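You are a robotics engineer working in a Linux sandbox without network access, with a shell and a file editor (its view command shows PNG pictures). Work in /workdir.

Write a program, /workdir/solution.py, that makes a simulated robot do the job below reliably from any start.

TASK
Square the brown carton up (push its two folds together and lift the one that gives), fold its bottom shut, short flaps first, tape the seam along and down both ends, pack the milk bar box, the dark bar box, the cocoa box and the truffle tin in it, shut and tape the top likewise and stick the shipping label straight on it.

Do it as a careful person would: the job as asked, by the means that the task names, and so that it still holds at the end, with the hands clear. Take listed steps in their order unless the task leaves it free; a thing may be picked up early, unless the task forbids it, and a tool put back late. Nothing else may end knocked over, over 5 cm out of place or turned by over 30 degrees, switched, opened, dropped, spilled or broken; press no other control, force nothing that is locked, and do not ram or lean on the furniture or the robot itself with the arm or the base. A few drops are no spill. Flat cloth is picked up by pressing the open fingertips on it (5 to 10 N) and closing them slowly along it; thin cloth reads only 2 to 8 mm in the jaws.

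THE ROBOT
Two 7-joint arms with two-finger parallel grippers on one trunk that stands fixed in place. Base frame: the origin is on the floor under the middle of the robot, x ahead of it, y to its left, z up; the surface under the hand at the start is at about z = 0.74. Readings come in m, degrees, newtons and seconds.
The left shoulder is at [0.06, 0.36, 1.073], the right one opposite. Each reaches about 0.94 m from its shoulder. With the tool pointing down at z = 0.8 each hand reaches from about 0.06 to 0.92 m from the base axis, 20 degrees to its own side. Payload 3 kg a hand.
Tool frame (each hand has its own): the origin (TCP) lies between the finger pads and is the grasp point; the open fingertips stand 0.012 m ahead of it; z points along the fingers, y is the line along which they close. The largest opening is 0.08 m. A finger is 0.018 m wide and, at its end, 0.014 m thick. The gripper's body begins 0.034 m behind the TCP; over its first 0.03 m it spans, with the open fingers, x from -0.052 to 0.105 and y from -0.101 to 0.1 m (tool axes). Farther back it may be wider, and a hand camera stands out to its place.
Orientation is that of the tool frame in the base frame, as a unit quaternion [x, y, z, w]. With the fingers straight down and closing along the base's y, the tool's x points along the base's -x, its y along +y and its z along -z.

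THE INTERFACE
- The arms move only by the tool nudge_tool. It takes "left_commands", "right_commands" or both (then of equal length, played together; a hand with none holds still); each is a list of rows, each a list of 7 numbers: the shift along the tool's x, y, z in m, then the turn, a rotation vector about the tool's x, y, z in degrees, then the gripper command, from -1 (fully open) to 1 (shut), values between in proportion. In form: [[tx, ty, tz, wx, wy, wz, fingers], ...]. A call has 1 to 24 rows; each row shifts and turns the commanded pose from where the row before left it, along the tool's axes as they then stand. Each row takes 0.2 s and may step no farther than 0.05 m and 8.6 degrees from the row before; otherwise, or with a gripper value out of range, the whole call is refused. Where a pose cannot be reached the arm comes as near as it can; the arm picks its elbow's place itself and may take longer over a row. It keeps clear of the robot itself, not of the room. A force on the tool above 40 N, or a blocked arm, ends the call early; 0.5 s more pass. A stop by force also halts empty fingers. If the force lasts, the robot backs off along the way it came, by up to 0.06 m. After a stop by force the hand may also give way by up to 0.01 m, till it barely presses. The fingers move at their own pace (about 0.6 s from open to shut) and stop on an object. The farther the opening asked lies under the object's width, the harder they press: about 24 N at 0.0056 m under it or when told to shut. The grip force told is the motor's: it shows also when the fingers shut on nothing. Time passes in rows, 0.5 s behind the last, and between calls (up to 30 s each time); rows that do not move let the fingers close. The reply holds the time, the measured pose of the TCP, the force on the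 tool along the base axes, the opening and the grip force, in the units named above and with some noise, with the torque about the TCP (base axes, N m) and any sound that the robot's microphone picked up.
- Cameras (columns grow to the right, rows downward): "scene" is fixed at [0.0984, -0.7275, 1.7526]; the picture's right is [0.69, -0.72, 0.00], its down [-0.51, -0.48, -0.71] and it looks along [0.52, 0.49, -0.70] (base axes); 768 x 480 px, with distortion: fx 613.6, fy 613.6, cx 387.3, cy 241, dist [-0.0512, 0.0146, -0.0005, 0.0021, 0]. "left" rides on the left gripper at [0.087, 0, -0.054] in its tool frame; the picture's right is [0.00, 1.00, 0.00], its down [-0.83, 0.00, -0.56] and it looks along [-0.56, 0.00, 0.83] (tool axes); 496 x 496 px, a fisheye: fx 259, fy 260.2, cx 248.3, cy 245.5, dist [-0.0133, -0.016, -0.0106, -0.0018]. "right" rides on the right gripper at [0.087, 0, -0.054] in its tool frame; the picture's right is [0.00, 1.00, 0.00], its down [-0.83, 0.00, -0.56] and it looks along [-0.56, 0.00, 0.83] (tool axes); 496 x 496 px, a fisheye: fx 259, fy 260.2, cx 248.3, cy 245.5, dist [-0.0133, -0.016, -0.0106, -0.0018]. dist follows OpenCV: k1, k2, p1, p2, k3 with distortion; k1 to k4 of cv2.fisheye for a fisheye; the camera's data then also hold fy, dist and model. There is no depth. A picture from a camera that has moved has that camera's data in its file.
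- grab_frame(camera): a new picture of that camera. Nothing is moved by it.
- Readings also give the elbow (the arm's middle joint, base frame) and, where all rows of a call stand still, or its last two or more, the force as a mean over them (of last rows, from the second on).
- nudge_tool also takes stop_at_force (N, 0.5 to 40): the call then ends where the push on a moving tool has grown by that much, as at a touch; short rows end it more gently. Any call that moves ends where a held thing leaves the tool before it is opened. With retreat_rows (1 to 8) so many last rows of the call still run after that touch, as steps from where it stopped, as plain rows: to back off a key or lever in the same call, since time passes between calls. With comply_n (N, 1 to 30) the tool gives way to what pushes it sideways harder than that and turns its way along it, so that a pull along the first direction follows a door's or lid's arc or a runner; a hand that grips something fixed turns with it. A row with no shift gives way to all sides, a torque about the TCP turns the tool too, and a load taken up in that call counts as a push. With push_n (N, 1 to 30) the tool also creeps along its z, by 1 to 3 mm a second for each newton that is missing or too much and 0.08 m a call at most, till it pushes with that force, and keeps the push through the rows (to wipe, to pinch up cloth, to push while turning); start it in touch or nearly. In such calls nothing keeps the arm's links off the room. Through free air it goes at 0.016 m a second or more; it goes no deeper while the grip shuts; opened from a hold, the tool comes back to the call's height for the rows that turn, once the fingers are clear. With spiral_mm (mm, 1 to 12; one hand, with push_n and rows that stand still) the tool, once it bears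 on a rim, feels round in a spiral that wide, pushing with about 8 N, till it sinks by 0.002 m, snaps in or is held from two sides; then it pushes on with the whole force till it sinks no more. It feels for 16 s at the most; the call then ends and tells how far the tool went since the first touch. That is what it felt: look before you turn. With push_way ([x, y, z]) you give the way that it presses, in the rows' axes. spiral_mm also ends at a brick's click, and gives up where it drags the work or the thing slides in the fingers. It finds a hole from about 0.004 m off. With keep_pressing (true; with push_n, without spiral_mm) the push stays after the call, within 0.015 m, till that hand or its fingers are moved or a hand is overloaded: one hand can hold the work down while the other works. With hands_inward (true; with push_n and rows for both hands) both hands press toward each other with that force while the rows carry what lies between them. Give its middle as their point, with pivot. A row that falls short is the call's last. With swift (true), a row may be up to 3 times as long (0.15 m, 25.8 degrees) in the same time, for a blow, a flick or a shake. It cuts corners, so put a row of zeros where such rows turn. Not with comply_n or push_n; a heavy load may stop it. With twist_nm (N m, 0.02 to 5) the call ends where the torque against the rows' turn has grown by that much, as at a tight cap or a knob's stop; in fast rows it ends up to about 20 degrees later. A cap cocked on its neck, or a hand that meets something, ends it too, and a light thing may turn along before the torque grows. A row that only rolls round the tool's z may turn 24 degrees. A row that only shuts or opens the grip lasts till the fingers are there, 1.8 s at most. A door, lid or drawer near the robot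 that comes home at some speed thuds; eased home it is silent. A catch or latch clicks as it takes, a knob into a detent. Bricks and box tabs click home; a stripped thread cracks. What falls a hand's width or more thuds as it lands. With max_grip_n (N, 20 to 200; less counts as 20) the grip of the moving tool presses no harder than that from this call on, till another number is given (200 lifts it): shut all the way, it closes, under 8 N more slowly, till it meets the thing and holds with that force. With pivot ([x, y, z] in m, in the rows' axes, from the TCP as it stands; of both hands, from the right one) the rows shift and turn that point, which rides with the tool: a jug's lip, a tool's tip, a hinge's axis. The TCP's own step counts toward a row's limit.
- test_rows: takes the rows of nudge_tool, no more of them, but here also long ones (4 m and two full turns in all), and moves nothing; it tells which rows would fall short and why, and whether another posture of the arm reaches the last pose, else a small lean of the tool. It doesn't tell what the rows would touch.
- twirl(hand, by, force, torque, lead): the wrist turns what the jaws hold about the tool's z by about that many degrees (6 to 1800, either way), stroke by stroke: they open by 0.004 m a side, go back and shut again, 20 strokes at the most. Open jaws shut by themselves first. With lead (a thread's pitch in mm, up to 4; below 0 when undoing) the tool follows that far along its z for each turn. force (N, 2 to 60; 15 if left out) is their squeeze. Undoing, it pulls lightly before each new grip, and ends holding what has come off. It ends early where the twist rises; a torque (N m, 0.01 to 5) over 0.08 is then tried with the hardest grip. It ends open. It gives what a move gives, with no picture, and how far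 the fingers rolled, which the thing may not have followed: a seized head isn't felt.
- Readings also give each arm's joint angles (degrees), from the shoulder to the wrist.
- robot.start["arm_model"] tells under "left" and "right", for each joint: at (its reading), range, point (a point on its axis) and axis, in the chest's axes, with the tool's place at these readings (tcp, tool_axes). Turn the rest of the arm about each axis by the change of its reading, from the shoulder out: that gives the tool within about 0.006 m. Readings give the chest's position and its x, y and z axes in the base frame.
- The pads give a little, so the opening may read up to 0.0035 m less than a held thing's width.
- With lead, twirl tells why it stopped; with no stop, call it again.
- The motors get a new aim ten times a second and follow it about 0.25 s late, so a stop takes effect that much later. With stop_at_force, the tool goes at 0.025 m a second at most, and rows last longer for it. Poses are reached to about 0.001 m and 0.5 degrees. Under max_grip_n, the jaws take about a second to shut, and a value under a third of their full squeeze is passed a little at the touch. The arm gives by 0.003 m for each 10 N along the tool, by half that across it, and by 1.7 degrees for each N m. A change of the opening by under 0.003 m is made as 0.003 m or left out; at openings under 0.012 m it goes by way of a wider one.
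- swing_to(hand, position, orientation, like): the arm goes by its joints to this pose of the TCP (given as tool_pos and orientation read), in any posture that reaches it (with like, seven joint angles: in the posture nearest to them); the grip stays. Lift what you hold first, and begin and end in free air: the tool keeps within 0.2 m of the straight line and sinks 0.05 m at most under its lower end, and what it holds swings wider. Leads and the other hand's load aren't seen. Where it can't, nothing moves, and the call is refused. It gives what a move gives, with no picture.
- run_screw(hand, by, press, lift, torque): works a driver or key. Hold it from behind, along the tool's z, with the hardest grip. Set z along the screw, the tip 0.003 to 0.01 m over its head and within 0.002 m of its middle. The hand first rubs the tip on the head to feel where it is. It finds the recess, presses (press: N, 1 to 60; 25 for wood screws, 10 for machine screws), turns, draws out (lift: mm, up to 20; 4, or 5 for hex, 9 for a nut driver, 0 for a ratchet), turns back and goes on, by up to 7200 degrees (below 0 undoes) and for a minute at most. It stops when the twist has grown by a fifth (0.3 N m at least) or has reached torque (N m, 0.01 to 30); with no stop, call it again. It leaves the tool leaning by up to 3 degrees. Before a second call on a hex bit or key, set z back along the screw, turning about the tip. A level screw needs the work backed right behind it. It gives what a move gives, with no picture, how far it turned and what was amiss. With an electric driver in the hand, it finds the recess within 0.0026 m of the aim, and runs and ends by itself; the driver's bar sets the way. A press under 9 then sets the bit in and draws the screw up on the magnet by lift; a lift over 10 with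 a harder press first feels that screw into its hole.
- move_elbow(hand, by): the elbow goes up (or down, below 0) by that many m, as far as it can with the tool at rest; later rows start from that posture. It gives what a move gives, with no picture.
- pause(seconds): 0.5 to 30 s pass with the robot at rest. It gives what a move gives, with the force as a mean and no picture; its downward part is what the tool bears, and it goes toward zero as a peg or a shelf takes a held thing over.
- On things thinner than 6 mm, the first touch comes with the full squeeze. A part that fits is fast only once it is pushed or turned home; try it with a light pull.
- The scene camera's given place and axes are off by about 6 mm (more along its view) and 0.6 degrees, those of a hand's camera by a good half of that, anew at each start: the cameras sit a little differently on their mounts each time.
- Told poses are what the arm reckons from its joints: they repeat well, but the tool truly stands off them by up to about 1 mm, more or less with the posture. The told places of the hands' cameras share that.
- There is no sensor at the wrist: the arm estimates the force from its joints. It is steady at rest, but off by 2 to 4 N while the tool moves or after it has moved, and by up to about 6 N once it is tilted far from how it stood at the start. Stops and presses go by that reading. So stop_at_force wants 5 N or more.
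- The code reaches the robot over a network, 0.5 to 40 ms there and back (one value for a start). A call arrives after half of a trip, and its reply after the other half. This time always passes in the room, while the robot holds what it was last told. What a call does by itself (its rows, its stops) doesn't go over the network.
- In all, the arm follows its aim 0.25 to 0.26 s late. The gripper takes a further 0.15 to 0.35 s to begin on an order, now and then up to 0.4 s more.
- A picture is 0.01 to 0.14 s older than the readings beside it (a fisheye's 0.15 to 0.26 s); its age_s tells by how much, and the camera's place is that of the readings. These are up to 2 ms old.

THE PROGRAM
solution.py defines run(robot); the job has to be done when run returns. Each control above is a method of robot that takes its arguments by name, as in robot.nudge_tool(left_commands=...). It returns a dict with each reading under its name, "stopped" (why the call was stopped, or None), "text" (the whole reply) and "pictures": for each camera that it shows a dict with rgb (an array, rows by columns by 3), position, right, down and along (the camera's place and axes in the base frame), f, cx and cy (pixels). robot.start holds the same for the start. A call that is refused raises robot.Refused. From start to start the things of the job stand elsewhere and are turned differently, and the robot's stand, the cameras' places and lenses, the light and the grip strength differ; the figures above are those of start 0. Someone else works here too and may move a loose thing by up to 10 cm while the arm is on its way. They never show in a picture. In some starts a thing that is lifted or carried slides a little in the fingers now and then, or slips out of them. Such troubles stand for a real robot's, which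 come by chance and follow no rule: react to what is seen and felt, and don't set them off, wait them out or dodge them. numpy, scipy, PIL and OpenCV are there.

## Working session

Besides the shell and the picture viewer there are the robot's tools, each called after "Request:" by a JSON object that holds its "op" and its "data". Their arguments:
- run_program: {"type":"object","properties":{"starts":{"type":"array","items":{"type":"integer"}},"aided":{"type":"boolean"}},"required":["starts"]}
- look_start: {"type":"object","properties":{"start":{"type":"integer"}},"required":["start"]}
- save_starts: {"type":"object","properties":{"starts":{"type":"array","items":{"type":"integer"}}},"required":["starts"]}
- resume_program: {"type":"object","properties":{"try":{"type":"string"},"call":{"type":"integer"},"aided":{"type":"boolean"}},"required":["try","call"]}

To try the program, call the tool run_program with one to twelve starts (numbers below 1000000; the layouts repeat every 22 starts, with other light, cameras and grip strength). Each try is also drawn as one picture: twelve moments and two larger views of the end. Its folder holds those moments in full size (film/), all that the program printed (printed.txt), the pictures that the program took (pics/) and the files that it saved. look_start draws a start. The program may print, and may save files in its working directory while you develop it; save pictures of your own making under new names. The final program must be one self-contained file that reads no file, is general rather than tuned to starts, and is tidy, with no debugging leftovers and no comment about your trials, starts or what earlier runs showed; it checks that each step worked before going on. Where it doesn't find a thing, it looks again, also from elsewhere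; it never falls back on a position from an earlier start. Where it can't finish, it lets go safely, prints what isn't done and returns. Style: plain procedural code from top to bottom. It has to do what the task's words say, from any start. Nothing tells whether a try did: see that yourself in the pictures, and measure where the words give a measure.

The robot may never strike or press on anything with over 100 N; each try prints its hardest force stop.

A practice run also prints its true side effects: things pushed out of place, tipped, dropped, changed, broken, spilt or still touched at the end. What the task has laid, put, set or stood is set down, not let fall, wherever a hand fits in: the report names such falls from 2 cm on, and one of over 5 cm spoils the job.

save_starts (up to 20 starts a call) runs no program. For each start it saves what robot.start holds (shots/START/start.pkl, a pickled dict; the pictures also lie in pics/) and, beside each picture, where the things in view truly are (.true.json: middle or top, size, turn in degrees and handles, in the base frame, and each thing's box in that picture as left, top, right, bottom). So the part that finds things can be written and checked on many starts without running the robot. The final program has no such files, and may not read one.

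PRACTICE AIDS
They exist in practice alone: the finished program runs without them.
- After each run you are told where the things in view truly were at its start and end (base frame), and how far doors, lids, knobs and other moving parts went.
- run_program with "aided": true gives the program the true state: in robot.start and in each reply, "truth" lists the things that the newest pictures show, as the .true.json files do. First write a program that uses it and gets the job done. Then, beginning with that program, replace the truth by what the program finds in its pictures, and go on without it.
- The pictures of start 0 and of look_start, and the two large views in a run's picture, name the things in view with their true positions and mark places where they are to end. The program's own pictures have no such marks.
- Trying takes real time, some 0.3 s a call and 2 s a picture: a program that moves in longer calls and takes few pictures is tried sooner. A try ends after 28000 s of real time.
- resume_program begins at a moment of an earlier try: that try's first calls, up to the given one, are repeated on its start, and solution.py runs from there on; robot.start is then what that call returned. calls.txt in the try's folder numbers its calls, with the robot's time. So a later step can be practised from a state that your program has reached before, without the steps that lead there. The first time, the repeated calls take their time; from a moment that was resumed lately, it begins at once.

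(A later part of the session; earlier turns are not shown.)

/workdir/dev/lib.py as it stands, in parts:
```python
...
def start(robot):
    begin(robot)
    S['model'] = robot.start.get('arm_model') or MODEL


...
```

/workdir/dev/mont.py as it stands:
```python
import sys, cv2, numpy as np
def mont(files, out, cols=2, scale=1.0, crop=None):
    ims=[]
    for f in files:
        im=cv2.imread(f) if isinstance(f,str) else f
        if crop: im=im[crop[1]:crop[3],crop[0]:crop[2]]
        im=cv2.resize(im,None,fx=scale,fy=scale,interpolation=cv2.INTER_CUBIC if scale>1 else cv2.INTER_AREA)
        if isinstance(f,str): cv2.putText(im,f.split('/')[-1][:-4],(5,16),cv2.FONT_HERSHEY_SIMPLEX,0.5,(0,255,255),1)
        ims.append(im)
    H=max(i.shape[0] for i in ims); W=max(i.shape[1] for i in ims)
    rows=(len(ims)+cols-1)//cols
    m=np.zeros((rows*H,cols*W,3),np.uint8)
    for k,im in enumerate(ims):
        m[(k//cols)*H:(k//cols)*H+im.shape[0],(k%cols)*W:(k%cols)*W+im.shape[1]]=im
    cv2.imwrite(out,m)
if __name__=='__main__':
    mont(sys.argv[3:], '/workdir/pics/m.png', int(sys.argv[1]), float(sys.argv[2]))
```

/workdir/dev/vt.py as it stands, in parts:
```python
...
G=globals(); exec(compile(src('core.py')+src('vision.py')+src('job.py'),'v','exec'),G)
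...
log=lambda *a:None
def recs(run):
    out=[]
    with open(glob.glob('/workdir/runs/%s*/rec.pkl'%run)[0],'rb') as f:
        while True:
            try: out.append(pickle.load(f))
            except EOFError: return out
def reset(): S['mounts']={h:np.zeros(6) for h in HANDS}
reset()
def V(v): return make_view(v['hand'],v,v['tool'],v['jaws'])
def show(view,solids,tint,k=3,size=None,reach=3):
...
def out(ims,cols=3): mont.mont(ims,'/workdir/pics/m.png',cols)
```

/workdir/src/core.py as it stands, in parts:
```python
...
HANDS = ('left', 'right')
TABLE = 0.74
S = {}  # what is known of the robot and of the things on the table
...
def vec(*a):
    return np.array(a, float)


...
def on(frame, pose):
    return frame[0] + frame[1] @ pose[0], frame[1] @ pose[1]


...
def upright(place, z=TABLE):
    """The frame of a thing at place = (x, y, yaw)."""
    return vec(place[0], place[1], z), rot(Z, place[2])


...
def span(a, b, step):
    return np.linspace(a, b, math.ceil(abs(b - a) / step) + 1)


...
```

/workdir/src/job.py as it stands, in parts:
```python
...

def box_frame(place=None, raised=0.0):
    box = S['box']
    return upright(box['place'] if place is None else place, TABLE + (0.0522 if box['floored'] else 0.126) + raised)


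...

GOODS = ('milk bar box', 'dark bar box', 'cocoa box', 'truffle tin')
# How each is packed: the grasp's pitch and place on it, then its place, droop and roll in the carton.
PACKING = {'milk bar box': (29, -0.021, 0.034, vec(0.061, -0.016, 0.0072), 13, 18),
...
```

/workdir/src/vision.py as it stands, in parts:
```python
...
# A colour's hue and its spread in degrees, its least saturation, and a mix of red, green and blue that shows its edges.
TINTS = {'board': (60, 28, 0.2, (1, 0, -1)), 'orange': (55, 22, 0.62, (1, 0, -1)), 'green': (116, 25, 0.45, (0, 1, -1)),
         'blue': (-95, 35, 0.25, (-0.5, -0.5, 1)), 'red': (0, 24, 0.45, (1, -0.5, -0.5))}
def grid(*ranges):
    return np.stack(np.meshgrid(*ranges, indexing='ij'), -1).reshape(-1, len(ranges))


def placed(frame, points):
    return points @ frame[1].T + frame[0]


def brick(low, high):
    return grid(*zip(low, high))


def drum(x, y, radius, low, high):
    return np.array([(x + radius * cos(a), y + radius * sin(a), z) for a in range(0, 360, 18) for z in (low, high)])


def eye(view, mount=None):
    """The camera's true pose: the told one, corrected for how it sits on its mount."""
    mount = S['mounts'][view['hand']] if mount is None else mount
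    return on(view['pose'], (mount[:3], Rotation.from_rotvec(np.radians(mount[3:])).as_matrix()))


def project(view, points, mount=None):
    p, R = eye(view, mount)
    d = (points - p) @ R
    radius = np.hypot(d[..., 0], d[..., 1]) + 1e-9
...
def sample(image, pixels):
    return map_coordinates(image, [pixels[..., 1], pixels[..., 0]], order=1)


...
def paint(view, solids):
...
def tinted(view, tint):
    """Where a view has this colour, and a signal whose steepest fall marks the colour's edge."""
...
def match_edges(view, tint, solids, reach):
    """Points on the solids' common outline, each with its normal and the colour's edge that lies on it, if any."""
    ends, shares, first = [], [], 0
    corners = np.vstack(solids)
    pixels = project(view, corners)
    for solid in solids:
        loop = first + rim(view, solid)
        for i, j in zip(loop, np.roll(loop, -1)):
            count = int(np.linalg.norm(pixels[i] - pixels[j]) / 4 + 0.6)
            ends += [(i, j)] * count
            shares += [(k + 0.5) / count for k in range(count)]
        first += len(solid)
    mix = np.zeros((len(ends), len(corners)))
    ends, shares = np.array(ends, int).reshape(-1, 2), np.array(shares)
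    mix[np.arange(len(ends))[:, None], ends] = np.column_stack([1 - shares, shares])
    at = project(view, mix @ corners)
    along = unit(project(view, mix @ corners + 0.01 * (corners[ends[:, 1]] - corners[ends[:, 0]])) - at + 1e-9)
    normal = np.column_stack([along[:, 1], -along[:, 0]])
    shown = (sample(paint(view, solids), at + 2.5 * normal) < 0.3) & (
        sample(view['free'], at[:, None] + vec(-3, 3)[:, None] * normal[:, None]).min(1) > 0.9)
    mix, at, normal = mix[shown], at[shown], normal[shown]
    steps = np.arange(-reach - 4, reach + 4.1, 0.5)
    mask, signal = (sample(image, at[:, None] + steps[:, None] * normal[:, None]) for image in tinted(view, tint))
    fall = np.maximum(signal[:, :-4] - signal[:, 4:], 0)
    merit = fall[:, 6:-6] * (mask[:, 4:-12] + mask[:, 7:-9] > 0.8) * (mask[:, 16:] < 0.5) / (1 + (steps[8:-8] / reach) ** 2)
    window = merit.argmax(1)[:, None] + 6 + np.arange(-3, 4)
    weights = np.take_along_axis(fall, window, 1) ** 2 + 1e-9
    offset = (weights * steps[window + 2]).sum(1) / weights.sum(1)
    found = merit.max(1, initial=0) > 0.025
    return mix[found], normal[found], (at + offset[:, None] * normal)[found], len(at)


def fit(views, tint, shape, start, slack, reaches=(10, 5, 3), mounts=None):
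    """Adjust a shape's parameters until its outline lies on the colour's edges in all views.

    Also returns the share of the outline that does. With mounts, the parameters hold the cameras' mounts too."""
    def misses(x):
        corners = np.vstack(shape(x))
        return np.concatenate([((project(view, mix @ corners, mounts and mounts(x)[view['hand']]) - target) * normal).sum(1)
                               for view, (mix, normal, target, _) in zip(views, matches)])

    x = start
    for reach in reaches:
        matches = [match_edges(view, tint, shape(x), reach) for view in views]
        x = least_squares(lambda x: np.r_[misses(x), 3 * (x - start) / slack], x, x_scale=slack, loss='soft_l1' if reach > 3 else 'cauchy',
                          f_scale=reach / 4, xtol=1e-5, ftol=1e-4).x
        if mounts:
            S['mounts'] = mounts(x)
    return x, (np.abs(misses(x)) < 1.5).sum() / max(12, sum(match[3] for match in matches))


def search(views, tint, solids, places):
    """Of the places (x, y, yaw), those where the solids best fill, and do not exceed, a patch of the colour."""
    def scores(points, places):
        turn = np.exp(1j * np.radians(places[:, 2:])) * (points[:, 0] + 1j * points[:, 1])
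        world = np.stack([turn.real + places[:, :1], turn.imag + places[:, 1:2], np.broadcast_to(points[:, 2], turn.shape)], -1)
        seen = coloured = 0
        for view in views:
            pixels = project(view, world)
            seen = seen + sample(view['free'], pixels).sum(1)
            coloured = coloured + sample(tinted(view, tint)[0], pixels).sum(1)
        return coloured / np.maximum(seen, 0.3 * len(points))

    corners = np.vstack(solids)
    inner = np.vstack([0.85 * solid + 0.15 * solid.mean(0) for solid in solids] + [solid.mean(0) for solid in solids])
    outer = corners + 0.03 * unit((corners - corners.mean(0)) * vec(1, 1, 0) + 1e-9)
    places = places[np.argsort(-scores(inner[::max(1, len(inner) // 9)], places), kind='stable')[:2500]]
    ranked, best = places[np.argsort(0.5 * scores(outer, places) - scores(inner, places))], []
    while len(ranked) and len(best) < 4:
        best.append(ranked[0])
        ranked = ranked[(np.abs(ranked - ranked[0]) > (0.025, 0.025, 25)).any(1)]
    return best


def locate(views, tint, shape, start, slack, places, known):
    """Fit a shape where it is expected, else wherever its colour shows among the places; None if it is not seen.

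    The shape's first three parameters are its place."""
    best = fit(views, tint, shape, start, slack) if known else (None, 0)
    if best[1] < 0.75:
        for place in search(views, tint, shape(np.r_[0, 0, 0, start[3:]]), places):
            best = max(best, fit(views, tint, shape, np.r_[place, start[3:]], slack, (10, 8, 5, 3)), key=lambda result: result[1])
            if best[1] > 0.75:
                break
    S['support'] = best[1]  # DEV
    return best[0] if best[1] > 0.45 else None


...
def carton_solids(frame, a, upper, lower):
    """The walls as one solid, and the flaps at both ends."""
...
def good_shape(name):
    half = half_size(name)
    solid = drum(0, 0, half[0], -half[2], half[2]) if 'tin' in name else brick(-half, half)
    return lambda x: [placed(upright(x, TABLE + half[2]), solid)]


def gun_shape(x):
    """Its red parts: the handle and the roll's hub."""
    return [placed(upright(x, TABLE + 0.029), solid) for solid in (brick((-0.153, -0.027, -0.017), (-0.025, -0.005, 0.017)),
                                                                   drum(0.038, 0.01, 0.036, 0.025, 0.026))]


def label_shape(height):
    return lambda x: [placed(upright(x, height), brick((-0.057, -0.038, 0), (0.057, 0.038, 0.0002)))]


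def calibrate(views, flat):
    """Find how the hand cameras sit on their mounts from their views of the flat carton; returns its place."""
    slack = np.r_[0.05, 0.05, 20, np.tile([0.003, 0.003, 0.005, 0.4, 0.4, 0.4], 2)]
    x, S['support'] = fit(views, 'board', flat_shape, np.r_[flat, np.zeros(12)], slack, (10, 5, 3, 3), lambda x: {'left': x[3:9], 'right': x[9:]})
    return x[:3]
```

View /workdir/pics/m.png

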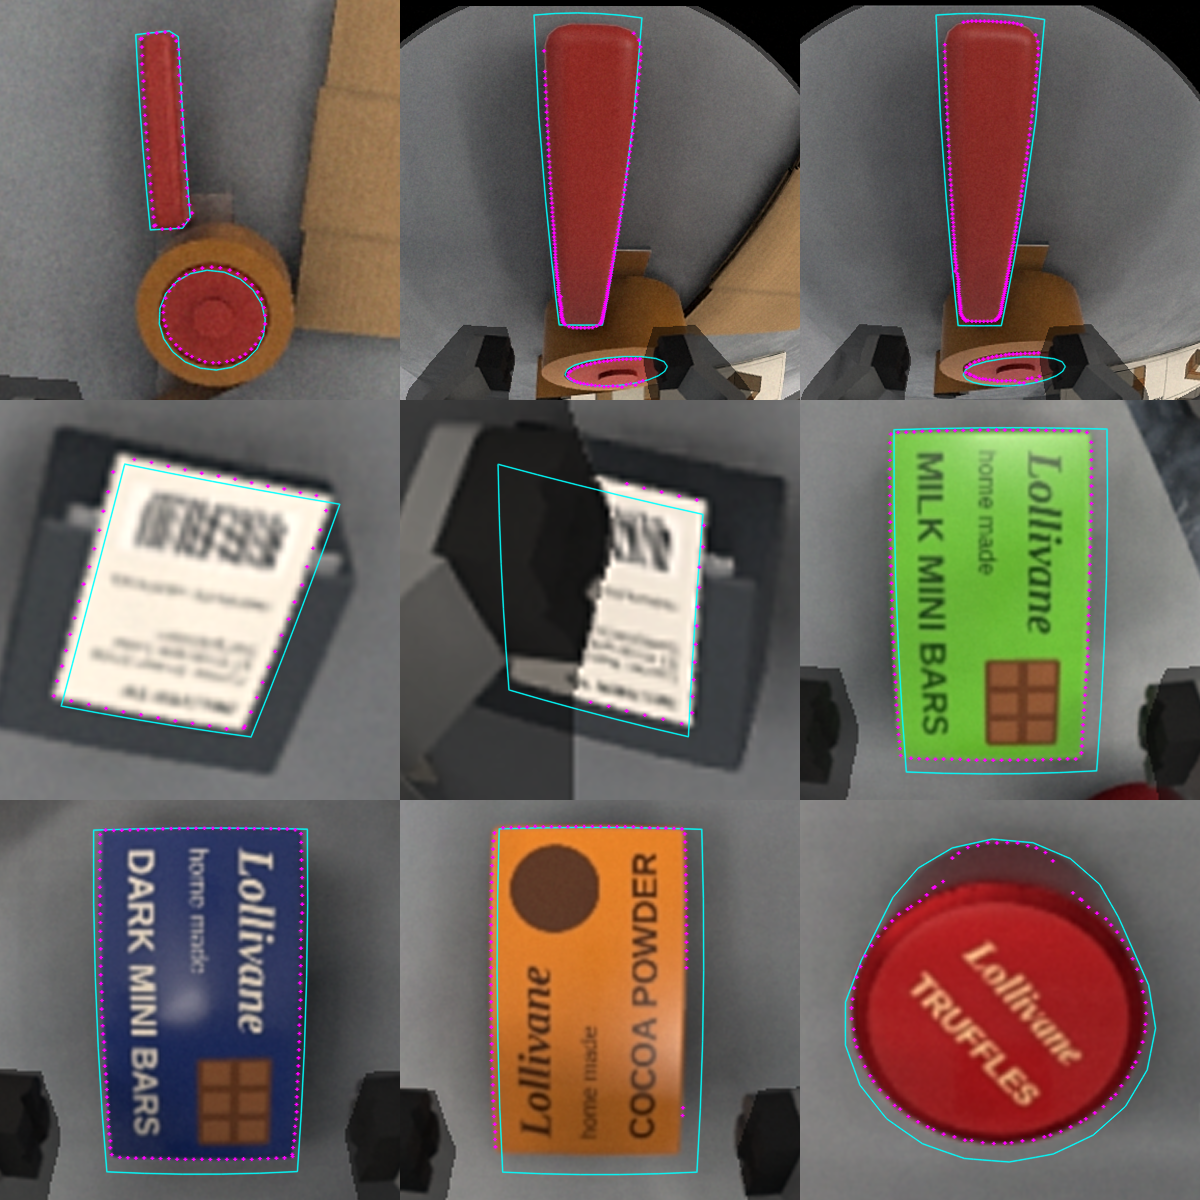

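```bash
cd /workdir; python3 - <<'E'
p='src/vision.py'; s=open(p).read()
s=s.replace("'orange': (55, 22, 0.62,","'orange': (55, 22, 0.55,")
s=s.replace("""    pixels = project(view, corners)
    for solid""","""    pixels = project(view, corners)
    zoom = max(1, 0.35 / np.linalg.norm(corners.mean(0) - view['pose'][0]))
    for solid""")
s=s.replace("pixels[j]) / 4 + 0.6)","pixels[j]) / (4 * zoom) + 0.6)")
s=s.replace("normal = np.column_stack([along[:, 1], -along[:, 0]])","normal = zoom * np.column_stack([along[:, 1], -along[:, 0]])")
s=s.replace("return mix[found], normal[found], (at","return mix[found], normal[found] / zoom ** 2, (at")
old=s[s.index('def fit('):s.index('def search(')]
new='''def fit(views, tint, shape, start, slack, reaches=(10, 5, 3)):
    """Adjust a shape's parameters until its outline lies on the colour's edges; also returns the share that does."""
    def misses(x):
        corners = np.vstack(shape(x))
        return np.concatenate([((project(view, mix @ corners) - target) * normal).sum(1)
                               for view, (mix, normal, target, _) in zip(views, matches)])

    x = start
    for reach in reaches:
        matches = [match_edges(view, tint, shape(x), reach) for view in views]
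        x = least_squares(lambda x: np.r_[misses(x), (x - start) / slack], x, x_scale=slack, f_scale=reach / 4,
                          loss='soft_l1' if reach > 3 else 'cauchy', xtol=1e-5, ftol=1e-4).x
    return x, (np.abs(misses(x)) < 1.5).sum() / max(12, sum(match[3] for match in matches))


'''
s=s.replace(old,new)
s=s.replace('''def eye(view, mount=None):
    """The camera's true pose: the told one, corrected for how it sits on its mount."""
    mount = S['mounts'][view['hand']] if mount is None else mount
    return on(view['pose'], (mount[:3], Rotation.from_rotvec(np.radians(mount[3:])).as_matrix()))


def project(view, points, mount=None):
    p, R = eye(view, mount)
''','''def eye(view):
    """The camera's true pose: the told one, corrected for how it sits on its mount."""
    return on(view['pose'], S['mounts'][view['hand']])


def project(view, points):
    p, R = eye(view)
''')
s=s[:s.index('\n\ndef calibrate')]
s=s.replace('''    solid = drum(0, 0, half[0], -half[2], half[2]) if 'tin' in name else brick(-half, half)
''','''    solid = drum(0, 0, half[0], 0.008, half[2] - 0.001) if 'tin' in name else brick(-half, half)
''')
s=s.replace('''    return [placed(upright(x, TABLE + 0.029), solid) for solid in (brick((-0.153, -0.027, -0.017), (-0.025, -0.005, 0.017)),
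                                                                   drum(0.038, 0.01, 0.036, 0.025, 0.026))]
''','''    handle = np.vstack([brick((-0.153, -0.024, -0.014), (-0.025, -0.008, 0.014)), brick((-0.15, -0.027, -0.014), (-0.028, -0.005, 0.014)),
                        brick((-0.15, -0.024, -0.017), (-0.028, -0.008, 0.017))])
    return [placed(upright(x, TABLE + 0.029), solid) for solid in (handle, drum(0.038, 0.01, 0.0345, 0.024, 0.026))]
''')
s=s.replace('''def locate(views, tint, shape, start, slack, places, known):
    """Fit a shape where it is expected, else wherever its colour shows among the places; None if it is not seen.

    The shape's first three parameters are its place."""
    best = fit(views, tint, shape, start, slack) if known else (None, 0)
    if best[1] < 0.75:
        for place in search(views, tint, shape(np.r_[0, 0, 0, start[3:]]), places):
            best = max(best, fit(views, tint, shape, np.r_[place, start[3:]], slack, (10, 8, 5, 3)), key=lambda result: result[1])
''','''def locate(views, tint, shape, guess, places, rest=(), slack=()):
    """Fit a shape at its guessed place, else wherever its colour shows among the places; None if it is not seen.

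    The shape's parameters are its place and then the rest, each of which may be off by about its slack."""
    slack = np.r_[0.02, 0.02, 12, slack]
    best = (None, 0) if guess is None else fit(views, tint, shape, np.r_[guess, rest], slack)
    if best[1] < 0.75:
        for place in search(views, tint, shape(np.r_[0, 0, 0, rest]), places):
            best = max(best, fit(views, tint, shape, np.r_[place, rest], slack, (10, 8, 5, 3)), key=lambda result: result[1])
''')
s+='''

def box_shape(floored):
    return lambda x: carton_solids(upright(x, TABLE + centre_height(floored)), x[3], x[4:], np.full(4, 90 * floored))


# ---------------------------------------------------------------- finding the things

def calibrate(views):
    """Find how a camera sits on its mount, from how the room shifts between views that were taken from one point."""
    def spots(mount):
        turn = Rotation.from_rotvec(mount[3:]).as_matrix()
        shifts = []
        for view, (seen, first, second) in zip(views[1:], tracks):
            ends = []
            for (p, R), rays in ((views[0]['pose'], first), (view['pose'], second)):
                origin, rays = p + R @ mount[:3], rays @ R @ turn.T @ R.T
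                ends.append(origin[:2] - rays[:, :2] / rays[:, 2:] * (origin[2] - level[seen, None]))
            shifts.append((ends[1] - ends[0]) / (p[2] - level[seen, None]) / pitch / (1 + (first[:, :2] ** 2).sum(1, keepdims=True)))
        return np.r_[np.vstack(shifts).ravel(), 0.3 * mount / slack]

    pitch, slack = 0.004, vec(0.003, 0.003, 0.005, 0.006, 0.006, 0.006)
    slopes = np.arange(-1.2, 1.2, pitch)
    rays = grid(slopes, slopes, [-1]).reshape(len(slopes), -1, 3)
    plans, shown = [], []
    for view in views:
        pixels = project(view, eye(view)[0] + rays)
        plan = cv2.GaussianBlur(sample(np.log(view['rgb'].mean(2) + 0.15), pixels), (0, 0), 1.2)
        plans.append(np.clip(128 + 300 * (plan - cv2.GaussianBlur(plan, (0, 0), 6)), 0, 255).astype(np.uint8))
        shown.append(cv2.erode((sample(view['free'], pixels) > 0.9).astype(np.uint8), np.ones((27, 27))))
    corners = cv2.goodFeaturesToTrack(plans[0], 500, 0.004, 10, mask=shown[0], blockSize=7)[:, 0]
    first = np.column_stack([slopes[0] + pitch * corners[:, ::-1], -np.ones(len(corners))])
    reach = views[0]['pose'][0][0] + first[:, 0] * (views[0]['pose'][0][2] - TABLE)
    level, tracks = np.where(reach > 0.55, TABLE + 0.015, 0), []
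    for plan, free in zip(plans[1:], shown[1:]):
        moved, found, miss = cv2.calcOpticalFlowPyrLK(plans[0], plan, corners, None, winSize=(21, 21), maxLevel=1)
        seen = (found[:, 0] > 0) & (miss[:, 0] < 14) & (sample(free, moved) > 0) & (np.abs(reach - 0.55) > 0.03) & (reach < 0.98)
        tracks.append((seen, first[seen], first[seen] + np.pad(pitch * (moved - corners)[seen, ::-1], ((0, 0), (0, 1)))))
    mount = np.zeros(6)
    for scale in (1.0, 0.3):
        mount = least_squares(spots, mount, x_scale=slack, loss='cauchy', f_scale=scale).x
    log('mount', views[0]['hand'], mount * [1e3, 1e3, 1e3, 57.3, 57.3, 57.3], [t[0].sum() for t in tracks], np.median(np.abs(spots(mount))))  # DEV
    S['mounts'][views[0]['hand']] = mount[:3], Rotation.from_rotvec(mount[3:]).as_matrix()


def places_in(xs, ys, yaws):
    return grid(span(*xs, 0.015), span(*ys, 0.015), yaws)


def find_flat(views, guess=None):
    """The flat carton's place; of the two that fit its outline, the one with the slit between its flaps on the left."""
    return locate(views, 'board', flat_shape, guess, places_in((0.55, 0.92), (-0.42, 0.1), range(-60, 61, 8)))


def find_lying(views, place, a):
    x = locate(views, 'board', lying_shape, place, places_in((0.55, 0.85), (-0.38, -0.05), place[2] + span(-40, 40, 8)), a, 6)
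    return None if x is None else (x[:3], x[3])


def likely_flaps(views, shape, x):
    """The flaps' angles that best explain the carton's colour in the views."""
    x, angles = x.copy(), span(-90, 110, 8)
    for i in range(4, 8):
        scores = -4 * np.abs(angles - x[i])
        trials = [shape(np.r_[x[:i], angle, x[i + 1:]]) for angle in angles]
        for view in views:
            gain = (2 * tinted(view, 'board')[0] - view['free']) * (1 - paint(view, trials[0][:i - 3] + trials[0][i - 2:]))
            scores = scores + [(gain * paint(view, [solids[i - 3]])).sum() for solids in trials]
        if abs(angles[scores.argmax()] - x[i]) > 10:
            x[i] = angles[scores.argmax()]
    return x[4:]


def find_box(views, box):
    """The standing carton's place, skew and flaps, from what they are expected to be."""
    shape, slack = box_shape(box['floored']), vec(3, 6, 6, 6, 6)
    places = places_in((0.52, 0.88), (-0.4, 0.02), box['place'][2] + span(-60, 60, 10))
    x = np.r_[box['place'], box['a'], box['flaps']]
    for _ in range(2):
        found = locate(views, 'board', shape, x[:3], places, x[3:], slack)
        x = x if found is None else found
        flaps = likely_flaps(views, shape, x)
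        if (flaps == x[4:]).all():
            break
        x[4:] = flaps
    return None if found is None else dict(box, place=x[:3], a=x[3], flaps=x[4:])


def find_good(views, name, guess=None):
    yaws = [0] if 'tin' in name else range(0, 180, 15)
    return locate(views, GOOD_TINTS[name], good_shape(name), guess, places_in((0.52, 1.0), (-0.25, 0.48), yaws))


def find_gun(views, guess=None):
    return locate(views, 'red', gun_shape, guess, places_in((0.58, 0.98), (-0.85, -0.3), range(-72, 73, 6)))


def find_label(views, guess=None):
    return locate(views, 'white', label_shape(TABLE + 0.075), guess, places_in((0.74, 1.0), (-0.15, 0.35), range(-60, 61, 10)))
'''
s=s.replace('''def find_flat(views, guess=None):
    """The flat carton's place; of the two that fit its outline, the one with the slit between its flaps on the left."""
''','''def find_flat(views, guess=None):
''')
open(p,'w').write(s)
p='src/job.py'; s=open(p).read()
s=s.replace('''def box_frame(place=None, raised=0.0):
    box = S['box']
    return upright(box['place'] if place is None else place, TABLE + (0.0522 if box['floored'] else 0.126) + raised)
''','''def centre_height(floored):
    return 0.0522 if floored else 0.126


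def box_frame(place=None, raised=0.0):
    box = S['box']
    return upright(box['place'] if place is None else place, TABLE + centre_height(box['floored']) + raised)
''')
s=s.replace("""GOODS = ('milk bar box', 'dark bar box', 'cocoa box', 'truffle tin')
""","""GOOD_TINTS = {'milk bar box': 'green', 'dark bar box': 'blue', 'cocoa box': 'orange', 'truffle tin': 'red'}
GOODS = tuple(GOOD_TINTS)
""")
open(p,'w').write(s)
p='dev/vt.py'; s=open(p).read()
s=s.replace("{h:np.zeros(6) for h in HANDS}","{h:(np.zeros(3),np.eye(3)) for h in HANDS}")
s+='''
def tfl(T,floored):
    n=['right top','left top','back top','front top'] if floored else ['left bottom','right bottom','back bottom','front bottom']
    return np.array([T.get('brown carton %s flap'%x,{}).get('now',np.nan) for x in n])
'''
open(p,'w').write(s)
E
cat > /tmp/t4.py <<'E'
exec(open('/workdir/dev/vt.py').read())
K=vec(1e3,1e3,1)
for run in sys.argv[1:]:
  R=recs(run); ims=[]
  for r in R:
    f,a=r['f'],r['args']; t=time.time()
    if f=='find_box':
        vs=[V(v) for v in a[0]]; b=find_box(vs,a[1])
        print(r['call'],f,None if b is None else '%s a=%.1f/%.1f %s true %s'%(((b['place']-r['result']['place'])*K).round(1),b['a'],r['result']['a'],b['flaps'].round(),tfl(r['truth'],b['floored']).round()),'q=%.2f %.1fs'%(S['support'],time.time()-t))
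        if b: ims+= [show(v,box_shape(b['floored'])(np.r_[b['place'],b['a'],b['flaps']]),'board') for v in vs]
    elif f=='find_lying':
        x=find_lying([V(v) for v in a[0]],*a[1]); print(r['call'],f,((x[0]-r['result'][0])*K).round(1),x[1],r['result'][1],'q=%.2f %.1fs'%(S['support'],time.time()-t))
    elif f in('find_flat','find_gun','find_label','find_good'):
        x=G[f]([V(v) for v in a[0]],*a[1:])
        e=None if x is None else (x-r['result'])*K
        if e is not None: e[2]=0 if 'truffle tin' in a[1:2] else (e[2]+90)%180-90
        if e is None or np.abs(e).max()>4 or S['support']<0.7 or r['call']<20: print(r['call'],f,a[1] if f=='find_good' else '',None if e is None else e.round(1),'q=%.2f %.1fs'%(S['support'],time.time()-t))
  if ims: out([cv2.resize(i,(300,300),interpolation=cv2.INTER_AREA) for i in ims[:20]],5)
E
sed -i "s/0 if 'truffle tin' in a\[1:2\]/0 if f=='find_good' and 'tin' in a[1]/" /tmp/t4.py; python3 /tmp/t4.py 066_start8 066_start6
```

```text
18 find_flat  [ 0.2 -1.6  0.4] q=0.64 0.3s
18 find_gun  [2.7 0.1 0.4] q=0.92 0.3s
18 find_label  [-1.1  0.8  0.4] q=0.50 0.2s
18 find_good milk bar box [ 0.6 -0.9  0.6] q=0.60 0.2s
18 find_good dark bar box [-3.2 -1.2 -0.1] q=0.57 0.2s
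18 find_good cocoa box [-0.1 -0.6  1. ] q=0.65 0.2s
18 find_good truffle tin [-2.8  1.4  0. ] q=0.63 0.2s
21 find_good cocoa box [ 9.6 26.5 -1.9] q=0.60 0.1s
24 find_good dark bar box [-6.4  3.   3.2] q=0.67 0.1s
24 find_good truffle tin [-5.   5.2  0. ] q=0.68 0.1s
27 find_good cocoa box [-1.1 -1.2  0.2] q=0.56 0.1s
37 find_good dark bar box [-5.6  2.8  1.8] q=0.62 0.1s
37 find_good truffle tin [-5.7  6.8  0. ] q=0.67 0.1s
52 find_good dark bar box [-3.5  0.6  2.9] q=0.69 0.1s
57 find_flat  [-1.6  0.1  1.1] q=0.70 0.2s
18 find_flat  [-0.5 -1.4 -0.5] q=0.72 0.3s
18 find_gun  [-3.1  1.6  0.3] q=0.62 0.4s
18 find_label  [-3.7 -2.4 -0.5] q=0.76 0.1s
18 find_good milk bar box [ 1.5 -0.1 -0.1] q=0.74 0.2s
18 find_good dark bar box [-0.5 -1.1 -0.2] q=0.65 0.2s
18 find_good cocoa box [ 1.  -1.5 -0.3] q=0.65 0.2s
18 find_good truffle tin [ 1.4 -1.   0. ] q=0.75 0.1s
21 find_good dark bar box [ 1.8 -1.6  0.1] q=0.50 0.1s
34 find_good dark bar box [ 2.3 -1.2 -0.3] q=0.50 0.1s
44 find_good cocoa box [-2.4 -1.1  3.6] q=0.69 0.1s
47 find_good dark bar box [ 1.8 -1.2  0.2] q=0.50 0.1s
57 find_good cocoa box [-1.1 -1.5  1.6] q=0.69 0.1s
60 find_good dark bar box [ 0.9 -0.4 -0.4] q=0.50 0.1s
87 find_flat  [-3.4 -2.2  0.1] q=0.70 0.2s
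96 find_flat  [-2.5 -1.1  0.1] q=0.70 0.2s
105 find_flat  [-2.7 -1.6 -0. ] q=0.64 0.2s
121 find_lying [ 0.2 -1.   0. ] 39.17874857925863 41.7 q=0.78 0.1s
134 find_box [-1.2 -0.9 -0.3] a=51.4/51.1 [0. 4. 5. 3.] true [ 0. -0.  0.  0.] q=0.71 0.8s
153 find_box [ 1.  -1.6  0.5] a=89.9/88.3 [ -7.   8. -28. -17.] true [  0.  -0. -29. -29.] q=0.63 1.5s
165 find_box [-2.4 -1.5 -0.7] a=88.7/88.7 [ 65.  65. -29. -14.] true [ 64.  67. -29. -29.] q=0.66 0.9s
181 find_box [ 0.5  1.5 -1.1] a=88.9/87.9 [85. 84. 52. 47.] true [88. 88. 49. 46.] q=0.72 0.8s
184 find_gun  [-3.5 -0.7 -0.2] q=0.61 0.2s
248 find_box [-4.6 -1.2 -0.2] a=87.4/87.6 [ 91.  91. 110.  86.] true [90. 90. 90. 90.] q=0.52 1.8s
264 find_box [-0.2 -0.9 -0.2] a=93.0/87.6 [3. 6. 5. 6.] true [ 1. -0.  1.  1.] q=0.88 0.2s
280 find_box [-0.9 -3.  -0.4] a=92.1/87.6 [  2.   6. -28. -26.] true [  1.  -0. -28. -39.] q=0.70 0.7s
290 find_box [-2.4 -1.  -0.6] a=93.2/87.6 [-43. -53. -28. -28.] true [-44. -43. -28. -39.] q=0.74 0.7s
295 find_good milk bar box [ 3.9 -1.3 -0.4] q=0.51 0.1s
311 find_box [-0.9 -1.3  0.2] a=91.6/87.6 [-43. -50. -27. -28.] true [-44. -43. -28. -39.] q=0.69 0.8s
316 find_good dark bar box [ 0.8  0.2 -0.4] q=0.57 0.1s
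333 find_box [-0.8 -1.9  0.2] a=92.2/87.6 [-44. -51. -27. -28.] true [-44. -43. -28. -39.] q=0.72 0.8s
340 find_good cocoa box [ 0.3  1.9 -0. ] q=0.49 0.1s
357 find_box [-0.4 -1.6  0.2] a=91.9/87.6 [-44. -51. -27. -29.] true [-44. -43. -28. -39.] q=0.76 0.2s
378 find_box [-0.7 -1.7  0.3] a=91.6/87.6 [-43. -50. -27. -28.] true [-44. -43. -28. -39.] q=0.73 0.8s
389 find_box [-1.6 -2.  -0.8] a=92.1/87.6 [ 65.  65. -28. -30.] true [ 64.  67. -29. -39.] q=0.71 0.9s
402 find_box [-0.7 -1.9 -0.3] a=93.3/87.6 [ 64.  54. -28. -38.] true [ 64.  67. -29. -39.] q=0.64 1.9s
418 find_box [-1.7 -0.5  0.2] a=91.4/87.6 [86. 89. 56. 49.] true [89. 89. 52. 46.] q=0.71 0.9s
421 find_gun  [-3.2  1.3 -0.2] q=0.60 0.2s
478 find_box [-8.   1.   0.2] a=91.7/87.6 [ 91.  89.  86. 110.] true [90. 90. 90. 90.] q=0.62 2.0s
510 find_box [-1.4 -0.4 -0.9] a=92.7/87.6 [90. 89. 88. 90.] true [90. 90. 90. 90.] q=0.69 1.0s
```

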